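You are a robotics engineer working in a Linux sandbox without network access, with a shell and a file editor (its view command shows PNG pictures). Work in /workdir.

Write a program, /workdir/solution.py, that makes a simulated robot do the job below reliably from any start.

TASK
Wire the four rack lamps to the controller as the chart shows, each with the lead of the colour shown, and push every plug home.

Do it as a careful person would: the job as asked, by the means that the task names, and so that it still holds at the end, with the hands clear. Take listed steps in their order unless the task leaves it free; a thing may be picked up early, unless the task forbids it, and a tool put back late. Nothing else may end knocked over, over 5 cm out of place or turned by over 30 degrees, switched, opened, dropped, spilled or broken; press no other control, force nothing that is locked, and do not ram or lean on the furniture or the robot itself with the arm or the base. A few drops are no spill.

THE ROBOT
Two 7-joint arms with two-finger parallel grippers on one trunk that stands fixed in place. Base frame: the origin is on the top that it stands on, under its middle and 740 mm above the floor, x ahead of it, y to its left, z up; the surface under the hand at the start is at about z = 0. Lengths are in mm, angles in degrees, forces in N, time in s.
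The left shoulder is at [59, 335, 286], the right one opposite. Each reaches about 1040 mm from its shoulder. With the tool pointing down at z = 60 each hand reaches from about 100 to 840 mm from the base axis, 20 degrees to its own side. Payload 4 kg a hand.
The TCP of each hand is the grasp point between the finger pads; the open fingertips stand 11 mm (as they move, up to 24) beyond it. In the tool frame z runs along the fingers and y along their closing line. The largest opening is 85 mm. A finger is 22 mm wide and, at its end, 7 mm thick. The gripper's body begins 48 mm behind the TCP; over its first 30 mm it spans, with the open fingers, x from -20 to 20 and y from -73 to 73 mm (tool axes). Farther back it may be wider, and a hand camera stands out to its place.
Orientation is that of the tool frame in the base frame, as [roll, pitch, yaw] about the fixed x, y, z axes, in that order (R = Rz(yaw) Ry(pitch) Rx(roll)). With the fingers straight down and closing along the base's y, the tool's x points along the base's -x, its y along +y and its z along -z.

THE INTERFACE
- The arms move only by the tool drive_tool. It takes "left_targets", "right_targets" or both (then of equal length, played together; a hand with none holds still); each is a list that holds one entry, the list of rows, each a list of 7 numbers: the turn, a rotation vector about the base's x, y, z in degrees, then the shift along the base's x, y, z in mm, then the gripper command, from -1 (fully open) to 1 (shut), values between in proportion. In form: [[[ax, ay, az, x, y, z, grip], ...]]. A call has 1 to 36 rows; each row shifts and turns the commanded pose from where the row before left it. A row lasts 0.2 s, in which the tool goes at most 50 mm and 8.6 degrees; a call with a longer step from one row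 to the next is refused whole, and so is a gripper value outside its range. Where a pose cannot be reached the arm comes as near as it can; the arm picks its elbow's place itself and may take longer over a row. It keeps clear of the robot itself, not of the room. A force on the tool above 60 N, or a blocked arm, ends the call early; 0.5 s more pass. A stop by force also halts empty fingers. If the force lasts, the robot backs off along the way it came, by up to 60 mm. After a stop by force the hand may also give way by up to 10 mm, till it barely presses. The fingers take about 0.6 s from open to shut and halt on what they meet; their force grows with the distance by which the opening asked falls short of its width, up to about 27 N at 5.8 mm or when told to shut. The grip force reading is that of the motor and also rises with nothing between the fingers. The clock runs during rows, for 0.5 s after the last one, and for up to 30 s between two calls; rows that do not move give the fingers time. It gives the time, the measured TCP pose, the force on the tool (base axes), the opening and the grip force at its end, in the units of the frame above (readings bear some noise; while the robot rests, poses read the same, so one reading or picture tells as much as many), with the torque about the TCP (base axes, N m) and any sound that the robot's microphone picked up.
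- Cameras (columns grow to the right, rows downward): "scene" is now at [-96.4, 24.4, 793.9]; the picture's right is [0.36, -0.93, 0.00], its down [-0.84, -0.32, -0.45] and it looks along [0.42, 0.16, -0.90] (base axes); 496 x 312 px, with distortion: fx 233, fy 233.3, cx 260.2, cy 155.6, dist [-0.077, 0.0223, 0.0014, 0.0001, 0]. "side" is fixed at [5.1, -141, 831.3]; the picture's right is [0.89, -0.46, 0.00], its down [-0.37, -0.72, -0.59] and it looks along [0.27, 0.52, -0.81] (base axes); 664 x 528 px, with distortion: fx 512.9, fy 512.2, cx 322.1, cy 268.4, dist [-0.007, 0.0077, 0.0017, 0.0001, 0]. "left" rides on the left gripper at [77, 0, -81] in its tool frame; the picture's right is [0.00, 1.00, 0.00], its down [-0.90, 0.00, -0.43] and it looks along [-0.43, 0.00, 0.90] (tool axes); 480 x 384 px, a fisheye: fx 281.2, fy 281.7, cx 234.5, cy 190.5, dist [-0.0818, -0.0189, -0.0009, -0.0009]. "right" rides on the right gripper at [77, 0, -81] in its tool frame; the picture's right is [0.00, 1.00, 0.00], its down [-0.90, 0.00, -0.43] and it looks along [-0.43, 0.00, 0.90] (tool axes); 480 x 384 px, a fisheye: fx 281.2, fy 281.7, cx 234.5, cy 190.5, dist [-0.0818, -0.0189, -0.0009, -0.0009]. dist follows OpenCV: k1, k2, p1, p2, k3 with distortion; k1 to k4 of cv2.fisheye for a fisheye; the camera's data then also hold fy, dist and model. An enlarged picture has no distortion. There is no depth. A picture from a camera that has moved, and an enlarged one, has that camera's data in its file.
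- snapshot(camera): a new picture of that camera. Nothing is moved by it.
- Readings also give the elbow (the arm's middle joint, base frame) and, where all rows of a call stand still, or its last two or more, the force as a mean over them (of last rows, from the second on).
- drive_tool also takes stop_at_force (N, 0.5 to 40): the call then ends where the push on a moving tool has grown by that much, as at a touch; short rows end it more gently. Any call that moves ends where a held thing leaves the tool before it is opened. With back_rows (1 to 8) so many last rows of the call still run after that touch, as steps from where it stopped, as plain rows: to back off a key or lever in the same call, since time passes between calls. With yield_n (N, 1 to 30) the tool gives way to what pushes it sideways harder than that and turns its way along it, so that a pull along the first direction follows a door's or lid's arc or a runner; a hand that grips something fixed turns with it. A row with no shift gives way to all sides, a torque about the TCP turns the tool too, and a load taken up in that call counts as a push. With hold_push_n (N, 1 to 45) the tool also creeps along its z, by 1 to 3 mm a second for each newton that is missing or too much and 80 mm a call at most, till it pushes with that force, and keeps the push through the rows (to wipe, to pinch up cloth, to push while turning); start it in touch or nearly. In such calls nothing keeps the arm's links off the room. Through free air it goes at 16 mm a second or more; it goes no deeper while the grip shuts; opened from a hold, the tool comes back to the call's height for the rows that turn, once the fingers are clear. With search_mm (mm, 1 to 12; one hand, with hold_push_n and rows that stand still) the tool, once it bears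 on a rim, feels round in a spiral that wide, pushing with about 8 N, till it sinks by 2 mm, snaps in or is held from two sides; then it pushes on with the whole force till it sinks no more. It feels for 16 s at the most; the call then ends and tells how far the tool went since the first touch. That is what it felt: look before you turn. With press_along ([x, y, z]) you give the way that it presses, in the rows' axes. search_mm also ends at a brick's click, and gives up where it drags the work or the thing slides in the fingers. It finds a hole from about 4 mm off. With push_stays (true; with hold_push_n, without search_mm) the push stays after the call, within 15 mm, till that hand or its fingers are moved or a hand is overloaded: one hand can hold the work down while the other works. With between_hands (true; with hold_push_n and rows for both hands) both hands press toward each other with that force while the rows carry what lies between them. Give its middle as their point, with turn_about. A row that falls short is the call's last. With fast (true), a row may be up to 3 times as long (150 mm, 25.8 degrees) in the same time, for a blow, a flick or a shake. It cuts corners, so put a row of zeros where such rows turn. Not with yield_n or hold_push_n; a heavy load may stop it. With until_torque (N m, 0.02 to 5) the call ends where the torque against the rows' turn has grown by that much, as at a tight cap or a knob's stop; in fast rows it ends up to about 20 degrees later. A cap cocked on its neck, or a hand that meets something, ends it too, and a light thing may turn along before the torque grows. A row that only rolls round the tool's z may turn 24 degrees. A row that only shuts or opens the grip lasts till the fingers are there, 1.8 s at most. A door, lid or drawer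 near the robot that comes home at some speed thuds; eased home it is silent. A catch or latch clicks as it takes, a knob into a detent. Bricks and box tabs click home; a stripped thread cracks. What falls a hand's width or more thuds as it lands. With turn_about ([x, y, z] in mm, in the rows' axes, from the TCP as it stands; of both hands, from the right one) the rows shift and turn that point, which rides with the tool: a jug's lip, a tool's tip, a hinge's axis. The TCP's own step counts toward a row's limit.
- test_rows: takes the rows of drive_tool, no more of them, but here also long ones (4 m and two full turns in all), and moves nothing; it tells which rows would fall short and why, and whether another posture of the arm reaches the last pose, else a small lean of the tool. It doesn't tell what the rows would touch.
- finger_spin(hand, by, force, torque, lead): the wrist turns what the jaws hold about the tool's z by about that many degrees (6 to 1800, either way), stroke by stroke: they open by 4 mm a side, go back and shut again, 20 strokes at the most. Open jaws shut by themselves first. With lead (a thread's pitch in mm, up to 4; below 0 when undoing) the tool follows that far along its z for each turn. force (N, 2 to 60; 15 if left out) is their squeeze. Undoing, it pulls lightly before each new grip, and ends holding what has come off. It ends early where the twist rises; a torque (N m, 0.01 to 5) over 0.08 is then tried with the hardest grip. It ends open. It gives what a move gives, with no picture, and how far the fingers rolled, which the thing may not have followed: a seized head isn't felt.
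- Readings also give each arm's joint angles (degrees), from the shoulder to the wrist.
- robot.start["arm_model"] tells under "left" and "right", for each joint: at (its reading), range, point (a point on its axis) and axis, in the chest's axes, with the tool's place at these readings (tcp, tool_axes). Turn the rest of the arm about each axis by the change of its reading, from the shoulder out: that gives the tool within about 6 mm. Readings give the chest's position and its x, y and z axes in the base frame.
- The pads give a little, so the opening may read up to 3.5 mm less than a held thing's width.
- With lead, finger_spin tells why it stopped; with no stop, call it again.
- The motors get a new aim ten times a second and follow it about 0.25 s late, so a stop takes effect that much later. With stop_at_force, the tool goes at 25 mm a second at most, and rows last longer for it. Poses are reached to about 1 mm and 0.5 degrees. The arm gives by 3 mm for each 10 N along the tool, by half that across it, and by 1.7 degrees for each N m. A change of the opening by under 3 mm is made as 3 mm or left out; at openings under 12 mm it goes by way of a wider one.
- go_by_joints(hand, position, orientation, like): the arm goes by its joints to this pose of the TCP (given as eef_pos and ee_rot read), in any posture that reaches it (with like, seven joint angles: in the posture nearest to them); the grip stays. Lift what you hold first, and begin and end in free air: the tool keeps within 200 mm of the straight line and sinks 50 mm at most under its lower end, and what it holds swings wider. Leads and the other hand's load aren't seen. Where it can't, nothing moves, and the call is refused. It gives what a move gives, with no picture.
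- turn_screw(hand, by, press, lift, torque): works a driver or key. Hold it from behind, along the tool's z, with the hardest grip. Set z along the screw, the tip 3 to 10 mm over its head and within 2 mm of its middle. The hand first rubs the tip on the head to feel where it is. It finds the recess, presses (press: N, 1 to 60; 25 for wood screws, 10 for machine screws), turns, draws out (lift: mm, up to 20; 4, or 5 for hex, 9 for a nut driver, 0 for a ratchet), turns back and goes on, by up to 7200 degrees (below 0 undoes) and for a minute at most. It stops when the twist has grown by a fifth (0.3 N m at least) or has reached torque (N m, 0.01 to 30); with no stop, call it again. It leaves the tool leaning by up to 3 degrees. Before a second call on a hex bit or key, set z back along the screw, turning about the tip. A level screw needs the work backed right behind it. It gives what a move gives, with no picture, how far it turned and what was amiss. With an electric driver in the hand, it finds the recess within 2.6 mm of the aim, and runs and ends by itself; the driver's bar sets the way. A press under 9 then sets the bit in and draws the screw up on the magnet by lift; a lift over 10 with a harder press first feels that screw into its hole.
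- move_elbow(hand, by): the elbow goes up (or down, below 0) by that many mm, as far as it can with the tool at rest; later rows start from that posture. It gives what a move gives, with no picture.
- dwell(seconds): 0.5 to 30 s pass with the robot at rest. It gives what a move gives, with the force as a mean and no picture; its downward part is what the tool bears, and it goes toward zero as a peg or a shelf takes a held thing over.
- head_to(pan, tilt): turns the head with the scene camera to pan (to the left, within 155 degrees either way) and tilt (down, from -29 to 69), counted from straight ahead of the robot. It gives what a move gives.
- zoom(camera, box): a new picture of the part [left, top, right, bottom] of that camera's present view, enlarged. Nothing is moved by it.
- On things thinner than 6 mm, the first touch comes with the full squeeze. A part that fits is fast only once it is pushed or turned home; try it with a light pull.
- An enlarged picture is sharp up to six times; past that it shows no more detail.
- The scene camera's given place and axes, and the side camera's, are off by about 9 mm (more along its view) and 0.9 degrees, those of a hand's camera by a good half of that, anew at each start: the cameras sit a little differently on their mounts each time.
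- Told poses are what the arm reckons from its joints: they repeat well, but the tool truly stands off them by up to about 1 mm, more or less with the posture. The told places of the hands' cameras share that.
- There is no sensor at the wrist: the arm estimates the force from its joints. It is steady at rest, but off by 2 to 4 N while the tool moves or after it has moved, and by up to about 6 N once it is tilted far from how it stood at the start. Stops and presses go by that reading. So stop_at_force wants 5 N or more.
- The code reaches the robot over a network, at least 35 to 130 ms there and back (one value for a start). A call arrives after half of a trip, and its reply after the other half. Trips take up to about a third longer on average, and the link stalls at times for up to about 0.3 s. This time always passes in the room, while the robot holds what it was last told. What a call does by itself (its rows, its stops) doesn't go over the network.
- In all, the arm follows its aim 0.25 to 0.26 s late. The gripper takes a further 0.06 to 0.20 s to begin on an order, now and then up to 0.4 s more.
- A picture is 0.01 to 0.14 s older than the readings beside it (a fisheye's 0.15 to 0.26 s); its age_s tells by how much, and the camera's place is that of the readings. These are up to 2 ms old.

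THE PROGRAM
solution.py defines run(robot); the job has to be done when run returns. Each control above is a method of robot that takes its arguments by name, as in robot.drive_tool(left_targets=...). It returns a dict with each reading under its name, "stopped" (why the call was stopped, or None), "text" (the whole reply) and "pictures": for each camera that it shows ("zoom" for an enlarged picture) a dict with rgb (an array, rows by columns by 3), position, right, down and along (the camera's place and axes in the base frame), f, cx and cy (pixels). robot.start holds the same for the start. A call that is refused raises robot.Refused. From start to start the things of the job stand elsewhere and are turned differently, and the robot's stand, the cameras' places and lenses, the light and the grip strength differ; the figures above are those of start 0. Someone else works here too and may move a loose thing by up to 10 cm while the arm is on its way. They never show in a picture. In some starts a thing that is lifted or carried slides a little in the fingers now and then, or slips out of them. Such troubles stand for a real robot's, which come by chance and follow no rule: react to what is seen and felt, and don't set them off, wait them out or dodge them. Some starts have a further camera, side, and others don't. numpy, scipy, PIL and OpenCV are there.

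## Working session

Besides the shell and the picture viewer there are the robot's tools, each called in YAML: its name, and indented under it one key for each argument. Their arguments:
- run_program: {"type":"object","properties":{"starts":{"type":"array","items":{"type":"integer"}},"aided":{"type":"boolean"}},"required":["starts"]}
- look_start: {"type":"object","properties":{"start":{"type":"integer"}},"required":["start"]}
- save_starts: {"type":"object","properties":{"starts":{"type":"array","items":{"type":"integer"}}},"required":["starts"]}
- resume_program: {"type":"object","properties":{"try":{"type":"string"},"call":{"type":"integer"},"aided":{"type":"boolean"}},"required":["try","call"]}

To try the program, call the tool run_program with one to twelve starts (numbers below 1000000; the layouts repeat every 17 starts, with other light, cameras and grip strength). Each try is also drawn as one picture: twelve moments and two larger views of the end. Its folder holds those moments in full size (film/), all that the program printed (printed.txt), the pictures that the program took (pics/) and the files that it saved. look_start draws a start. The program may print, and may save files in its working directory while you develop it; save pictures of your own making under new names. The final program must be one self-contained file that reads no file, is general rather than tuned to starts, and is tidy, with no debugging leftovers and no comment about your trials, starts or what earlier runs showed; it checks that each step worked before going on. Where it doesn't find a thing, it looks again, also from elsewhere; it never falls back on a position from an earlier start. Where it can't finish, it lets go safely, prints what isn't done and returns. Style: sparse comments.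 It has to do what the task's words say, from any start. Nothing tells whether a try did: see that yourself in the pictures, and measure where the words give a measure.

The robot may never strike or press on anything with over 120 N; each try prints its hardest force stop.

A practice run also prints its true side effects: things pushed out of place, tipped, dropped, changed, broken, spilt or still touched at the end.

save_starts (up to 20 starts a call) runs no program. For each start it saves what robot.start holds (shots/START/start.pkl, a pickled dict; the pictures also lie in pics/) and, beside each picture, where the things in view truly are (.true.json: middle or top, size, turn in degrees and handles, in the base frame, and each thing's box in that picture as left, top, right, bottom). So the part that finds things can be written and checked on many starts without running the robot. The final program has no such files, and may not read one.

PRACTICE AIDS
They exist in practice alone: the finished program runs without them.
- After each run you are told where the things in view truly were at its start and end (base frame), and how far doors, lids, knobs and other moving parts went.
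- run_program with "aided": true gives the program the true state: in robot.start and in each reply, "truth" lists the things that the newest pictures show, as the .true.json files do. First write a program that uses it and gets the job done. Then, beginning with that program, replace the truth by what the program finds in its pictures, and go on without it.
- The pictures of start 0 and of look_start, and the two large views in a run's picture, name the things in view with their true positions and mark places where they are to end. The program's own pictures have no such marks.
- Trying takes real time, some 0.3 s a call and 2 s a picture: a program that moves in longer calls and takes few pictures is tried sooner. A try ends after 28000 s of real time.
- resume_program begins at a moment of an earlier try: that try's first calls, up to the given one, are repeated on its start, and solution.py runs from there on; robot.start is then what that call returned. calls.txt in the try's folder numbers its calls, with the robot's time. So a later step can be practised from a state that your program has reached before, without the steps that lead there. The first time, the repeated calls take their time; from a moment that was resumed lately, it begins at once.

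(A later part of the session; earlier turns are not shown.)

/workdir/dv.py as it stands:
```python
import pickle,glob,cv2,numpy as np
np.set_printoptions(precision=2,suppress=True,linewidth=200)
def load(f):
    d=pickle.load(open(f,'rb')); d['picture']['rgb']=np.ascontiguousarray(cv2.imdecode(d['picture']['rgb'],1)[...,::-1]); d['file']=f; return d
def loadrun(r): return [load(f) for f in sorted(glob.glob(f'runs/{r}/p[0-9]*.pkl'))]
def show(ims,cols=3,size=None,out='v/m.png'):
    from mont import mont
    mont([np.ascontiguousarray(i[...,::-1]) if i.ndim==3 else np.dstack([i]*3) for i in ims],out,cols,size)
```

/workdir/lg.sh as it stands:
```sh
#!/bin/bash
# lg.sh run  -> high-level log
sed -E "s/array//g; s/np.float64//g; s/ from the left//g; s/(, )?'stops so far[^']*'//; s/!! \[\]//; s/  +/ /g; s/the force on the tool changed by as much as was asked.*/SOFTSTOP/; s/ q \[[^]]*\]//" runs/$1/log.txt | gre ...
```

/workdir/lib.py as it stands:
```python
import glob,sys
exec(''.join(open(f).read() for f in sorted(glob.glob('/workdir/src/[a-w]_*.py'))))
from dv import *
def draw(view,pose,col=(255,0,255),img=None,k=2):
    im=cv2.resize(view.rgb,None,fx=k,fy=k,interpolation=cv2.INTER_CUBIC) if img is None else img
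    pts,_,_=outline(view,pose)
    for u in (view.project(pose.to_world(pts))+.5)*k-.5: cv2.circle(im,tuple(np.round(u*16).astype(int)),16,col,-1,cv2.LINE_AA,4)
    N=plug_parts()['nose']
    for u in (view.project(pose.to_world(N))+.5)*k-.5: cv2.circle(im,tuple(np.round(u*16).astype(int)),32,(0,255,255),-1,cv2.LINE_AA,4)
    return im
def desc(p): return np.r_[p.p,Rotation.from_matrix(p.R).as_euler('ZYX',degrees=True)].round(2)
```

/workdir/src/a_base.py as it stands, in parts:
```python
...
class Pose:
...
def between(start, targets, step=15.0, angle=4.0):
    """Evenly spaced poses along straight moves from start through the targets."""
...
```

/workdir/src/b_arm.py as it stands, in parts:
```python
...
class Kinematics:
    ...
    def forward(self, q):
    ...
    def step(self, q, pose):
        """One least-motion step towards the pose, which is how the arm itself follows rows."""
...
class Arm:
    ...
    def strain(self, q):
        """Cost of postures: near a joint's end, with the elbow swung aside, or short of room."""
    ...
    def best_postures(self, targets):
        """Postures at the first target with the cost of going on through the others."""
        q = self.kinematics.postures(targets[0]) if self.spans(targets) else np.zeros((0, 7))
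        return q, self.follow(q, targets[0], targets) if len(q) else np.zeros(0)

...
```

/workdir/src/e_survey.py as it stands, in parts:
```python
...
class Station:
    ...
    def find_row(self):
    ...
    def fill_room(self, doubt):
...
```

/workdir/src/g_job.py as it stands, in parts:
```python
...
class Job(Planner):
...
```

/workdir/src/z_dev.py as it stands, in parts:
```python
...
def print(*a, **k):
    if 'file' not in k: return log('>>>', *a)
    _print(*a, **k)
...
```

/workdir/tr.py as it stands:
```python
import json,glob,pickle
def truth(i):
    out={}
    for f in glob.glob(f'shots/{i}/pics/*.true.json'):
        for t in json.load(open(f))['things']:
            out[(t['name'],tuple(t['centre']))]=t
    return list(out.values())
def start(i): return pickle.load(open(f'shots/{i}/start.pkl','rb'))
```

run_program:
  starts: [0,4,12]
  aided: true

```text
start 0: the program ran to its end; ended at 157 s after 47 calls; force stops 0; side effects: none; picture: runs/013_start0/film.png
truly, at the start (base frame, mm): red lead middle [162.0, 11.0, 3.0]; red plug middle [236.0, 157.0, 7.0], turned -35.0 degrees; red plug middle [271.0, 133.0, 7.0], turned -35.0 degrees; yellow lead middle [285.0, 470.0, 3.0]; yellow plug middle [226.0, 316.0, 7.0], turned 168.0 degrees; yellow plug middle [267.0, 308.0, 7.0], turned 167.0 degrees; blue lead middle [379.0, 116.0, 3.0]; blue plug middle [328.0, 272.0, 7.0], turned 11.0 degrees; blue plug middle [369.0, 280.0, 7.0], turned 11.0 degrees; green lead middle [352.0, 582.0, 4.0]; green plug middle [305.0, 423.0, 7.0], turned 174.0 degrees; green plug middle [345.0, 420.0, 7.0], turned 176.0 degrees; thumb nut middle [453.0, -124.0, 8.0], turned 0.0 degrees; steel roller middle [311.0, -165.0, 26.0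], turned -90.0 degrees; wiring chart middle [619.0, 375.0, 133.0], turned -88.0 degrees; thumb nut middle [443.0, -181.0, 8.0], turned 0.0 degrees
truly, at the end (base frame, mm): red lead middle [163.0, 10.0, 3.0]; red plug middle [237.0, 157.0, 7.0], turned -31.0 degrees; red plug middle [272.0, 133.0, 7.0], turned -32.0 degrees; yellow lead middle [285.0, 470.0, 3.0]; yellow plug middle [226.0, 316.0, 7.0], turned 168.0 degrees; yellow plug middle [267.0, 308.0, 7.0], turned 167.0 degrees; blue lead middle [242.0, 102.0, 7.0]; blue plug middle [246.0, 243.0, 7.0], turned -22.0 degrees; blue plug middle [296.0, 273.0, 7.0], turned -21.0 degrees; green lead middle [352.0, 582.0, 4.0]; green plug middle [305.0, 423.0, 7.0], turned 174.0 degrees; green plug middle [345.0, 420.0, 7.0], turned 176.0 degrees; leaflet middle [643.0, -535.0, 133.0], turned -90.0 degrees; wiring chart middle [619.0, 375.0, 133.0], turned -88.0 degrees; thumb nut middle [443.0, -295.0, 8.0], turned 0.0 degrees; steel roller middle [311.0, -285.0, 26.0], turned -90.0 degrees

start 4: the program ran to its end; ended at 108 s after 61 calls; force stops 0; side effects: none; picture: runs/013_start4/film.png
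truly, at the start (base frame, mm): red lead middle [140.0, -95.0, 3.0]; red plug middle [179.0, 65.0, 7.0], turned -21.0 degrees; red plug middle [219.0, 50.0, 7.0], turned -21.0 degrees; yellow lead middle [261.0, 356.0, 3.0]; yellow plug middle [238.0, 194.0, 7.0], turned 179.0 degrees; yellow plug middle [280.0, 194.0, 7.0], turned 179.0 degrees; blue lead middle [348.0, -208.0, 3.0]; blue plug middle [370.0, -49.0, 7.0], turned -7.0 degrees; blue plug middle [411.0, -54.0, 7.0], turned -7.0 degrees; green lead middle [337.0, 344.0, 3.0]; green plug middle [330.0, 180.0, 7.0], turned -175.0 degrees; green plug middle [372.0, 184.0, 7.0], turned -175.0 degrees; wiring chart middle [603.0, 95.0, 133.0], turned -90.0 degrees
truly, at the end (base frame, mm): red lead middle [140.0, -95.0, 3.0]; red plug middle [179.0, 65.0, 7.0], turned -21.0 degrees; red plug middle [219.0, 50.0, 7.0], turned -21.0 degrees; yellow lead middle [287.0, 422.0, 5.0]; yellow plug middle [268.0, 253.0, 8.0], turned -179.0 degrees; yellow plug middle [310.0, 268.0, 7.0], turned 174.0 degrees; blue lead middle [348.0, -208.0, 3.0]; blue plug middle [370.0, -49.0, 7.0], turned -7.0 degrees; blue plug middle [411.0, -54.0, 7.0], turned -7.0 degrees; green lead middle [343.0, 387.0, 3.0]; green plug middle [252.0, 267.0, 7.0], turned 172.0 degrees; green plug middle [337.0, 202.0, 7.0], turned 171.0 degrees; thumb nut middle [453.0, -438.0, 8.0], turned 0.0 degrees; thumb nut middle [443.0, -381.0, 8.0], turned 0.0 degrees; thumb nut middle [443.0, -495.0, 8.0], turned 0.0 degrees; red roller middle [311.0, -425.0, 26.0], turned -90.0 degrees

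start 12: the program ran to its end; ended at 17 s after 21 calls; force stops 0; side effects: none; picture: runs/013_start12/film.png
truly, at the start (base frame, mm): red lead middle [171.0, -229.0, 3.0]; red plug middle [200.0, -68.0, 7.0], turned -18.0 degrees; red plug middle [240.0, -80.0, 7.0], turned -18.0 degrees; yellow lead middle [198.0, 260.0, 4.0]; yellow plug middle [207.0, 96.0, 8.0], turned -2.0 degrees; yellow plug middle [241.0, 109.0, 7.0], turned 23.0 degrees; blue lead middle [307.0, -220.0, 3.0]; blue plug middle [367.0, -67.0, 7.0], turned -29.0 degrees; blue plug middle [404.0, -88.0, 7.0], turned -28.0 degrees; green lead middle [288.0, 250.0, 3.0]; green plug middle [326.0, 89.0, 7.0], turned -167.0 degrees; green plug middle [361.0, 106.0, 7.0], turned -157.0 degrees; wiring chart middle [611.0, 6.0, 133.0], turned -88.0 degrees; thumb nut middle [453.0, -424.0, 8.0], turned 0.0 degrees; steel roller middle [311.0, -465.0, 26.0], turned -90.0 degrees; thumb nut middle [443.0, -481.0, 8.0], turned 0.0 degrees
truly, at the end (base frame, mm): red lead middle [171.0, -229.0, 3.0]; red plug middle [200.0, -68.0, 7.0], turned -18.0 degrees; red plug middle [240.0, -80.0, 7.0], turned -18.0 degrees; yellow lead middle [198.0, 260.0, 4.0]; yellow plug middle [207.0, 96.0, 8.0], turned -2.0 degrees; yellow plug middle [241.0, 109.0, 7.0], turned 23.0 degrees; blue lead middle [307.0, -220.0, 3.0]; blue plug middle [367.0, -67.0, 7.0], turned -29.0 degrees; blue plug middle [404.0, -88.0, 7.0], turned -28.0 degrees; green lead middle [288.0, 250.0, 3.0]; green plug middle [326.0, 89.0, 7.0], turned -167.0 degrees; green plug middle [361.0, 106.0, 7.0], turned -157.0 degrees; thumb nut middle [453.0, -424.0, 8.0], turned 0.0 degrees; thumb nut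 middle [443.0, -481.0, 8.0], turned 0.0 degrees; steel roller middle [311.0, -465.0, 26.0], turned -90.0 degrees; thumb nut middle [453.0, -538.0, 8.0], turned 0.0 degrees
```

```bash
cd /workdir; for s in 0 4 12; do ./lg.sh 013_start$s 400 | grep -v PLUGS; ls runs/013_start$s/h*; done; python3 - <<'EOF'
import glob,cv2
from dv import *
fs=sorted(glob.glob('runs/013_start*/h*_[bcde].png'))
ims=[]
for f in fs:
    im=cv2.imread(f)[...,::-1].copy(); cv2.putText(im,f[9:],(5,20),0,.7,(255,255,255),2); ims.append(im)
show(ims,4,(480,400))
EOF
```

```text
HOIST h0 left 326.0 [([382., -2., 44., 136., 15., 180.]), ([382., -2., 120., 136., 15., 180.]), ([330., -2., 371., 136., 0., 180.]), ([332., 299., 371., 174., 0., 180.]), ([323., 209., 301., 174., 0., 180.]), ([310., 90., 170., 174., 0., 180.]), ([299., -15., 45., 174., 0., 180.])]
 grip gap 3.7 26.9 [ 0.4 -0.5 -0.1]
 gap 3.7
HOIST h1 left 278.0 [([358., 696., 42., 60., 0., 180.]), ([358., 696., 120., 60., 0., 180.]), ([330., 696., 377., 60., 0., 180.]), ([306., 404., 377., 54., 0., 180.]), ([316., 494., 307., 54., 0., 180.]), ([328., 613., 170., 54., 0., 180.]), ([339., 718., 45., 54., 0., 180.])]
TROUBLE the left hand finds no way
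NO PLAN h2 13 0
HOIST h3 left 302.0 [([317., 592., 42., -12., 0., 180.]), ([317., 592., 120., -12., 0., 180.]), ([317., 592., 353., -12., 0., 180.]), ([223., 296., 353., -14., 0., 180.]), ([245., 383., 283., -14., 0., 180.]), ([274., 500., 170., -14., 0., 180.]), ([300., 602., 45., -14., 0., 180.])]
TROUBLE the left hand finds no way
runs/013_start0/h0_a.png
runs/013_start0/h0_b.png
runs/013_start0/h0_c.png
runs/013_start0/h0_d.png
runs/013_start0/h0_e.png
runs/013_start0/h1_a.png
runs/013_start0/h2_a.png
runs/013_start0/h3_a.png
NO PLAN h0 2 0
HOIST h1 left 290.0 [([314., 465., 42., 56., 0., 180.]), ([314., 465., 120., 56., 0., 180.]), ([314., 465., 365., 56., 0., 180.]), ([331., 160., 365., 62., 0., 180.]), ([328., 250., 295., 62., 0., 180.]), ([323., 370., 170., 62., 0., 180.]), ([320., 474., 45., 62., 0., 180.])]
 grip gap 4.0 43.0 [ 0.4 -0.3 -0.5]
 gap 3.6
NO PLAN h2 84 0
HOIST h3 left 302.0 [([275., 488., 42., -24., 0., 180.]), ([275., 488., 120., -24., 0., 180.]), ([275., 488., 353., -24., 0., 180.]), ([286., 224., 353., 2., 0., 180.]), ([282., 314., 283., 2., 0., 180.]), ([278., 434., 170., 2., 0., 180.]), ([274., 539., 45., 2., 0., 180.])]
 grip gap 3.6 43.2 [-0.1 0.2 -0.5]
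 gap 3.6
runs/013_start4/h0_a.png
runs/013_start4/h1_a.png
runs/013_start4/h1_b.png
runs/013_start4/h1_c.png
runs/013_start4/h1_d.png
runs/013_start4/h1_e.png
runs/013_start4/h2_a.png
runs/013_start4/h3_a.png
runs/013_start4/h3_b.png
runs/013_start4/h3_c.png
runs/013_start4/h3_d.png
runs/013_start4/h3_e.png
NO PLAN h0 67 0
NO PLAN h1 94 9
NO PLAN h2 59 0
NO PLAN h3 90 0
runs/013_start12/h0_a.png
runs/013_start12/h1_a.png
runs/013_start12/h2_a.png
runs/013_start12/h3_a.pngTraceback (most recent call last):
  File "<stdin>", line 7, in <module>
  File "/workdir/dv.py", line 8, in show
    mont([np.ascontiguousarray(i[...,::-1]) if i.ndim==3 else np.dstack([i]*3) for i in ims],out,cols,size)
    ~~~~^^^^^^^^^^^^^^^^^^^^^^^^^^^^^^^^^^^^^^^^^^^^^^^^^^^^^^^^^^^^^^^^^^^^^^^^^^^^^^^^^^^^^^^^^^^^^^^^^^^
  File "/workdir/mont.py", line 4, in mont
    if size: ims=[cv2.resize(i,(size,int(size*i.shape[0]/i.shape[1])),interpolation=cv2.INTER_AREA if size<i.shape[1] else cv2.INTER_CUBIC) for i in ims]
                                         ~~~~~~~~~~~~~~~^~~~~~~~~~~
TypeError: unsupported operand type(s) for /: 'tuple' and 'int'
```

View /workdir/v/m.png

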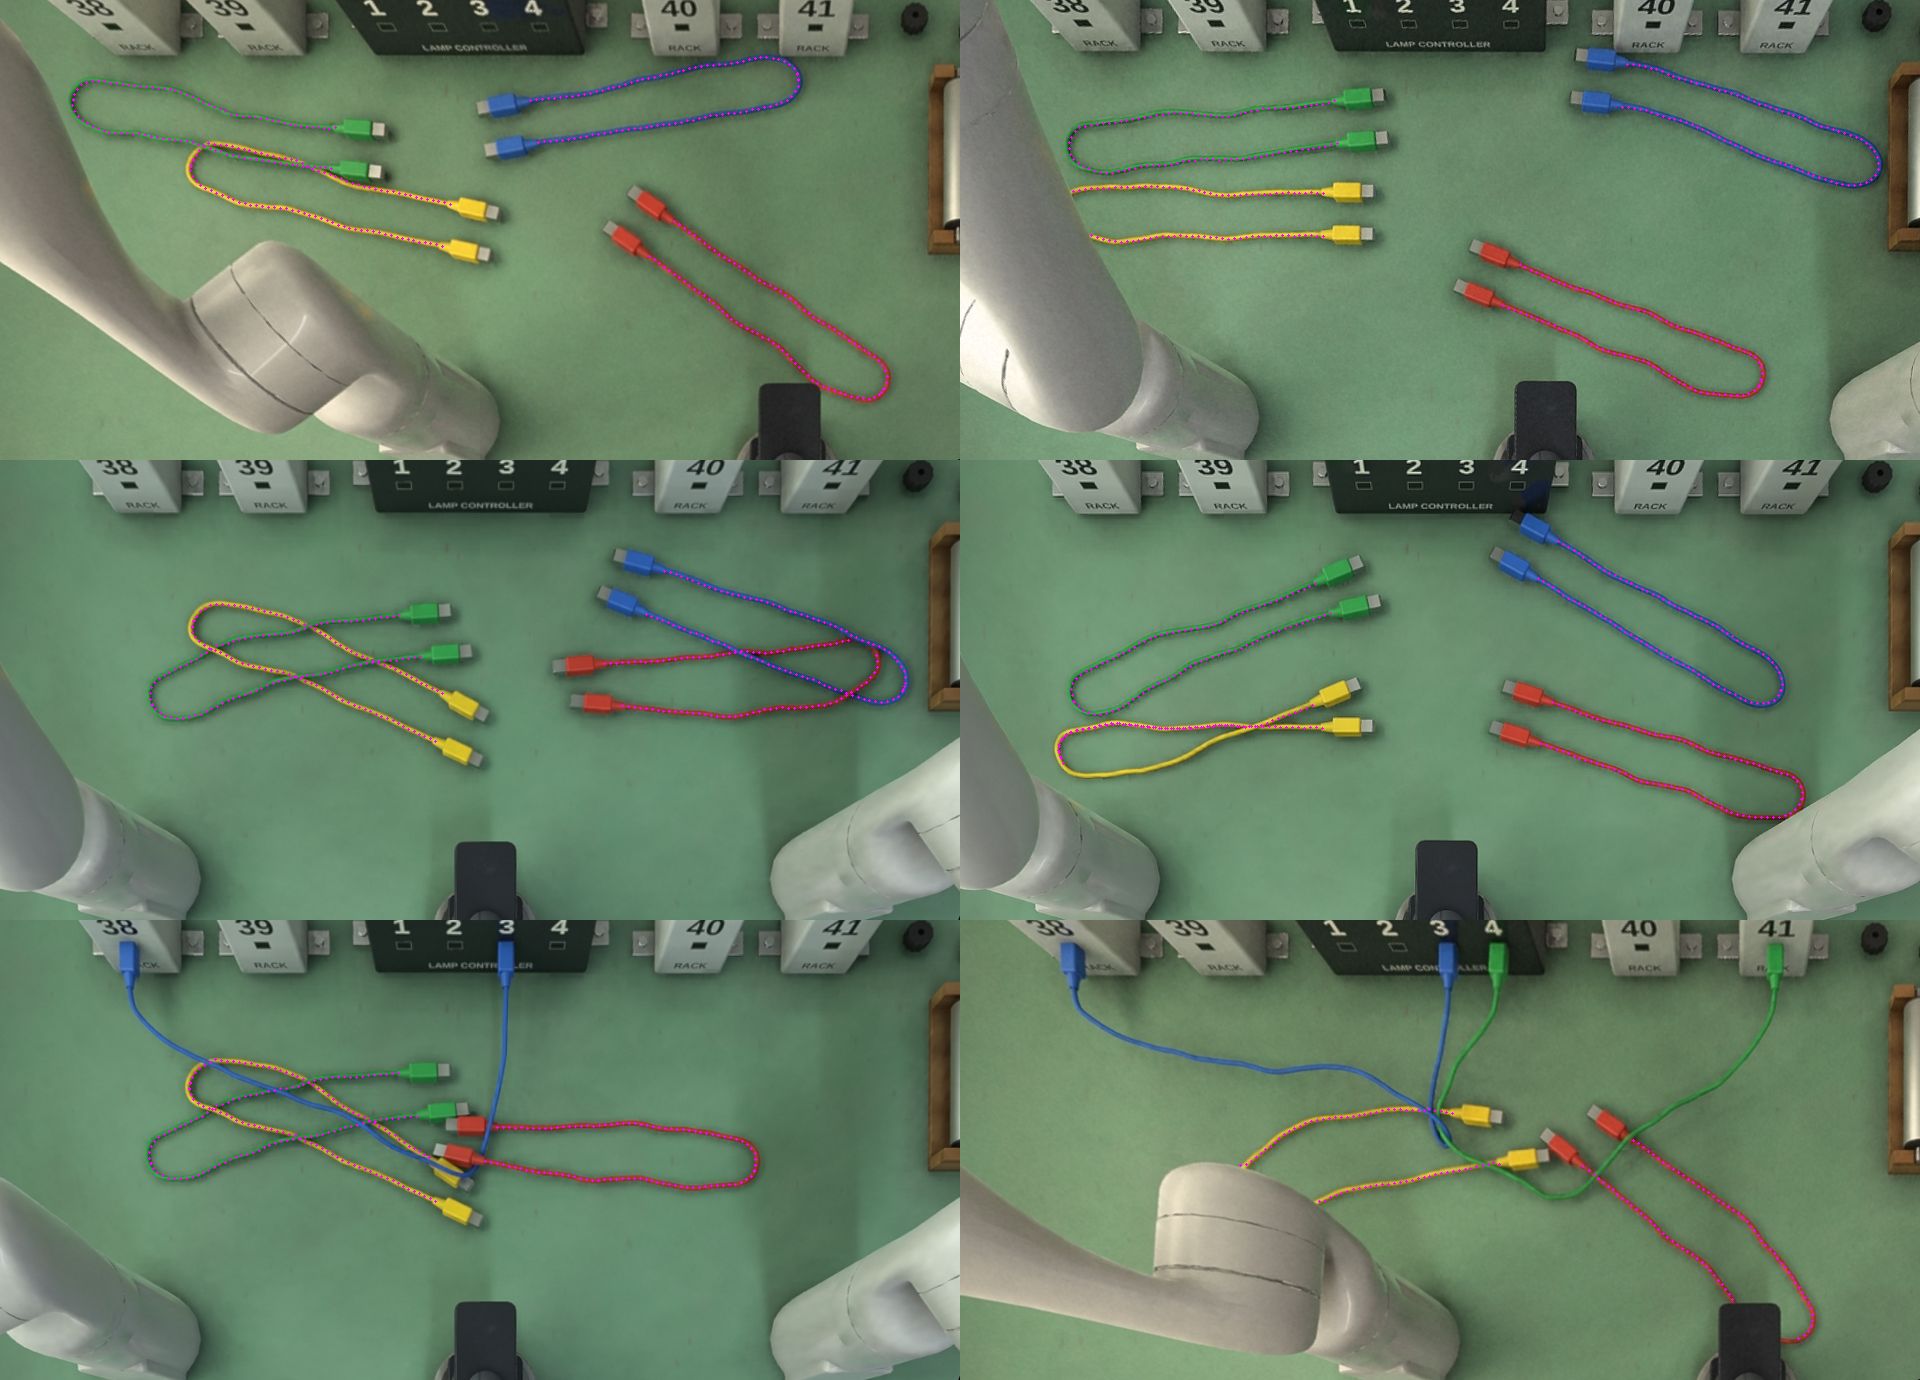

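```bash
cd /workdir && python3 - <<'EOF'
import glob,cv2
from dv import *
fs=sorted(glob.glob('runs/013_start*/h*_[bcde].png'))
ims=[]
for f in fs:
    im=cv2.imread(f)[...,::-1].copy(); cv2.putText(im,f[9:],(5,20),0,.7,(255,255,255),2); ims.append(im)
show(ims,4,500)
EOF
grep -n -B12 "finds no way" runs/013_start0/log.txt | cut -c1-260 | head -60
```

```text
30-      #27 zoom scene (312, 496) 738
31-      #28 zoom scene (312, 496) 712
32-      #29 zoom scene (312, 496) 584
33-PLUGS [('r', 240, 157, 56, 0.88), ('r', 276, 133, 64, 0.82), ('y', 270, 308, -104, 0.92), ('y', 228, 315, -104, 0.9), ('b', 299, 273, 72, 0.93), ('b', 250, 242, 64, 0.91), ('g', 308, 424, -96, 0.94), ('g', 348, 421, -96, 0.93)]
34-      #30 zoom scene (312, 496) 1388
35-      #31 zoom scene (312, 496) 886
36-      #32 zoom scene (312, 496) 738
37-      #33 zoom scene (312, 496) 712
38-      #34 zoom scene (312, 496) 584
39-PLUGS [('r', 240, 157, 56, 0.88), ('r', 276, 134, 64, 0.82), ('y', 270, 308, -104, 0.91), ('y', 228, 315, -104, 0.9), ('b', 299, 273, 72, 0.93), ('b', 250, 242, 64, 0.91), ('g', 308, 424, -96, 0.93), ('g', 348, 421, -96, 0.93)]
40-HOIST h1 left 278.0 [array([358., 696.,  42.,  60.,   0., 180.]), array([358., 696., 120.,  60.,   0., 180.]), array([330., 696., 377.,  60.,   0., 180.]), array([306., 404., 377.,  54.,   0., 180.]), array([316., 494., 307.,  54.,   0., 180.]), array([328.
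41-      #35 dr l t=106 [330.2, 100.8, 228.7] [180, 0, 180] F [0.2, 0.7, -0.1] g 20.5 q [-8, 24, -66, 108, -156, -64, -66] 
42:TROUBLE the left hand finds no way
--
47-      #40 zoom scene (312, 496) 584
48-PLUGS [('r', 240, 157, 56, 0.88), ('r', 276, 134, 64, 0.82), ('y', 270, 308, -104, 0.92), ('y', 228, 315, -104, 0.9), ('b', 299, 273, 72, 0.93), ('b', 250, 242, 64, 0.91), ('g', 308, 424, -96, 0.94), ('g', 348, 421, -96, 0.93)]
49-NO PLAN h2 13 0
50-      #41 zoom scene (312, 496) 886
51-      #42 zoom scene (312, 496) 738
52-      #43 zoom scene (312, 496) 712
53-      #44 zoom scene (312, 496) 584
54-PLUGS [('r', 240, 157, 56, 0.88), ('r', 276, 134, 64, 0.82), ('y', 270, 308, -104, 0.91), ('y', 228, 316, -104, 0.9), ('b', 299, 273, 72, 0.93), ('b', 250, 242, 64, 0.91), ('g', 348, 421, -96, 0.93), ('g', 308, 424, -96, 0.93)]
55-HOIST h3 left 302.0 [array([317., 592.,  42., -12.,   0., 180.]), array([317., 592., 120., -12.,   0., 180.]), array([317., 592., 353., -12.,   0., 180.]), array([223., 296., 353., -14.,   0., 180.]), array([245., 383., 283., -14.,   0., 180.]), array([274.
56-      #45 go l t=132 [316.9, 591.7, 190.5] [-180, 0, -12] F [0.5, -1.7, 0.6] g 20.5 q [80, -54, 83, 113, 54, 82, 0] 
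57-      #46 dr l t=152 [330.2, 100.4, 230.1] [-180, 0, -12] F [1.1, 0.6, -0.7] g 20.5 q [163, -26, 104, 110, 28, 66, -57] 
58-      #47 go l t=157 [316.9, 592.1, 190.1] [180, 0, -12] F [0.7, -0.3, 0.0] g 20.5 q [80, -54, 84, 113, 54, 82, 0] 
59:TROUBLE the left hand finds no way
```

View /workdir/v/m.png

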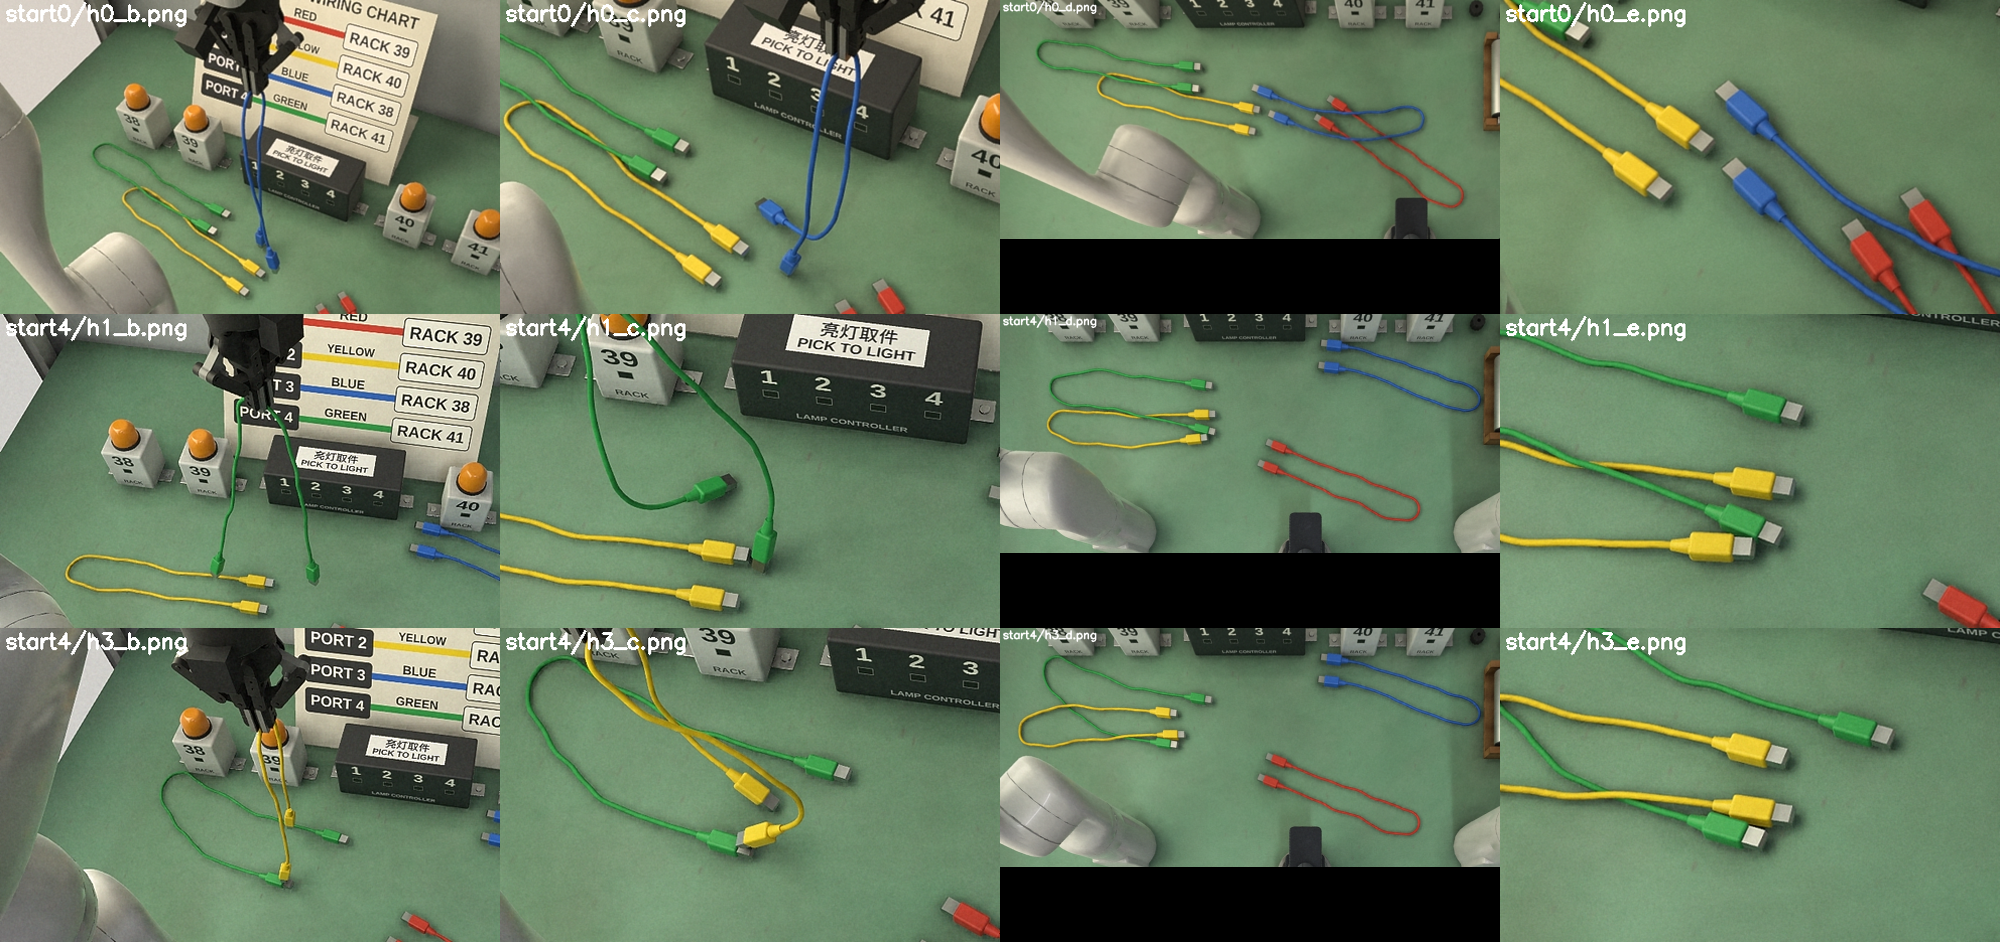

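```bash
cd /workdir && cat > t19.py <<'EOF'
from lib import *
import lib; lib.log=print; lib.desc=desc
from tr import start
class R: Refused=Exception
R.start=start(0); J=Job(R); J.find_row()
for b,dy in zip(J.boxes,(330,205,0,-205,-330)): b.pose=Pose(np.array([421.,305+dy,45.]),np.eye(3))
J.fill_room(0.); arm=J.arms[0]
print(arm.kinematics.limits.T, arm.kinematics.points, J.room.left_bound)
def P(x,y,z,a,b,c): return Pose(np.array([x,y,z],float),Rotation.from_euler('ZYX',[a,b,c],degrees=True).as_matrix())
for way in ([P(317,592,190,-12,0,180),P(317,592,24,-12,0,180),P(317,592,353,-12,0,180),P(223,296,353,-14,0,180),P(245,383,283,-14,0,180),P(274,500,170,-14,0,180),P(300,602,45,-14,0,180)],
   [P(358,696,190,60,0,180),P(358,696,24,60,0,180),P(330,696,377,60,0,180),P(306,404,377,54,0,180),P(316,494,307,54,0,180),P(328,613,170,54,0,180),P(339,718,45,54,0,180)]):
    q,c=arm.best_postures(way)
    o=np.argsort(c)
    for k in o[:12]: print(q[k].round(),c[k].round(1))
    qq=q[o[:1]]
    for pose in between(way[0],way[1:],25.,6.)[::1]:
        for _ in range(3): qq,m=arm.kinematics.step(qq,pose)
        if np.random.rand()<.15: print('   ',pose.p.round(),qq[0].round(),arm.strain(qq).round(1),arm.kinematics.forward(qq)[2][0,3].round())
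EOF
python3 t19.py
```

```text
[[-175. -126. -175.    2. -175. -117. -175.]
 [ 175.  126.  175.  145.  175.  117.  175.]] [[ 60.  330.  157.4]
 [ 59.1 335.3 285.7]
 [ 87.4 346.3 494. ]
 [120.3 345.8 701.9]
 [294.2 459.5 684. ]
 [380.8 519.8 675.1]
 [380.7 519.6 507.7]] 870.0
[ 80. -55.  82. 113.  55.  83.  -1.] 7.6
[-95.  58. -98. 110.  57.  87.  -4.] 8.0
[ 81. -58.  80. 113.  57.  86.  -4.] 8.3
[  9.  38.  86. 113. -41.  70. 104.] 12.0
[  9.  37.  85. 113. 140. -69. -77.] 13.2
[  9.  37.  84. 113. 140. -68. -78.] 13.9
[  9.  40.  88. 113. 137. -71. -74.] 1011.7
[ 79. -43.  94. 113.  46.  71.   9.] 1012.4
[ 79. -43.  94. 113.  46.  71.   9.] 1012.4
[ 79. -43.  94. 113.  46.  71.  10.] 1012.5
[ -94.   62. -102.  110.   59.   90.   -7.] 1014.3
[  9.  35.  82. 113. 142. -67. -79.] 1015.2
    [317. 592. 119.] [ 83. -61.  90. 119.  64.  76.  -6.] [2.6] [ 27. 692. 498.]
    [317. 592. 118.] [ 83. -60.  91. 119.  64.  76.  -6.] [2.6] [ 28. 691. 500.]
    [317. 592. 188.] [ 80. -55.  83. 113.  55.  82.  -1.] [2.7] [ 14. 666. 535.]
    [317. 592. 236.] [ 79. -51.  79. 108.  50.  87.   2.] [2.9] [  8. 650. 554.]
    [317. 592. 282.] [ 78. -48.  75. 102.  46.  93.   5.] [2.9] [  6. 634. 572.]
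    [317. 592. 330.] [ 78. -45.  72.  95.  43.  99.   8.] [2.8] [  8. 619. 587.]
    [303. 546. 353.] [ 75. -41.  66.  98.  37.  99.   4.] [3.8] [ -3. 594. 608.]
    [295. 524. 353.] [ 73. -40.  63. 100.  35.  98.   2.] [4.4] [ -9. 585. 613.]
    [259. 410. 353.] [ 66. -34.  46. 111.  24.  94. -11.] [6.5] [-25. 543. 639.]
    [253. 416. 251.] [ 67. -34.  56. 127.  29.  75. -10.] [6.2] [-23. 545. 638.]
    [289. 558.  99.] [ 82. -50. 100. 128.  61.  60.  -4.] [2.1] [ 29. 646. 562.]
    [300. 602.  45.] [ 85. -58. 110. 123.  70.  58.  -3.] [2.1] [ 43. 682. 517.]
[-65.  30. -22.  91.  12.  61. -20.] 1.0
[-67.  31. -25.  91.  14.  61. -22.] 1.0
[-67.  31. -25.  91.  14.  61. -22.] 1.0
[-60.  29. -14.  91.   8.  60. -16.] 1.1
[-57.  29.  -9.  91.   5.  60. -14.] 1.2
[-57.  29.  -9.  91.   5.  60. -14.] 1.2
[-56.  29.  -7.  91.   4.  60. -12.] 1.2
[-55.  29.  -6.  91.   4.  60. -12.] 1.2
[-75.  34. -39.  91.  23.  64. -29.] 1.3
[-77.  35. -41.  91.  25.  64. -31.] 1.4
[-50.  28.   1.  92.  -0.  60.  -9.] 1.4
[-48.  28.   5.  92.  -3.  60.  -6.] 1.5
    [358. 696.  71.] [-63.  40. -18.  99.  17.  43. -24.] [0.1] [179. 573. 608.]
    [354. 696.  71.] [-63.  40. -18. 100.  17.  43. -23.] [0.1] [177. 573. 609.]
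    [352. 696.  95.] [-64.  38. -19.  99.  16.  46. -23.] [0.1] [167. 562. 620.]
    [349. 696. 142.] [-65.  33. -21.  96.  14.  53. -21.] [0.1] [150. 541. 639.]
    [337. 696. 283.] [-68.  24. -23.  83.   9.  75. -15.] [0.1] [116. 488. 672.]
    [334. 696. 330.] [-69.  22. -23.  77.   9.  83. -14.] [0.1] [111. 477. 677.]
    [326. 647. 377.] [-68.  15. -25.  77.   6.  89. -15.] [0.] [ 95. 434. 692.]
    [308. 422. 363.] [-61.  -7. -34. 101.  -4.  85. -27.] [0.] [ 27. 284. 703.]
    [330. 628. 152.] [-66.  26. -24. 108.  14.  49. -19.] [0.1] [129. 498. 666.]
```

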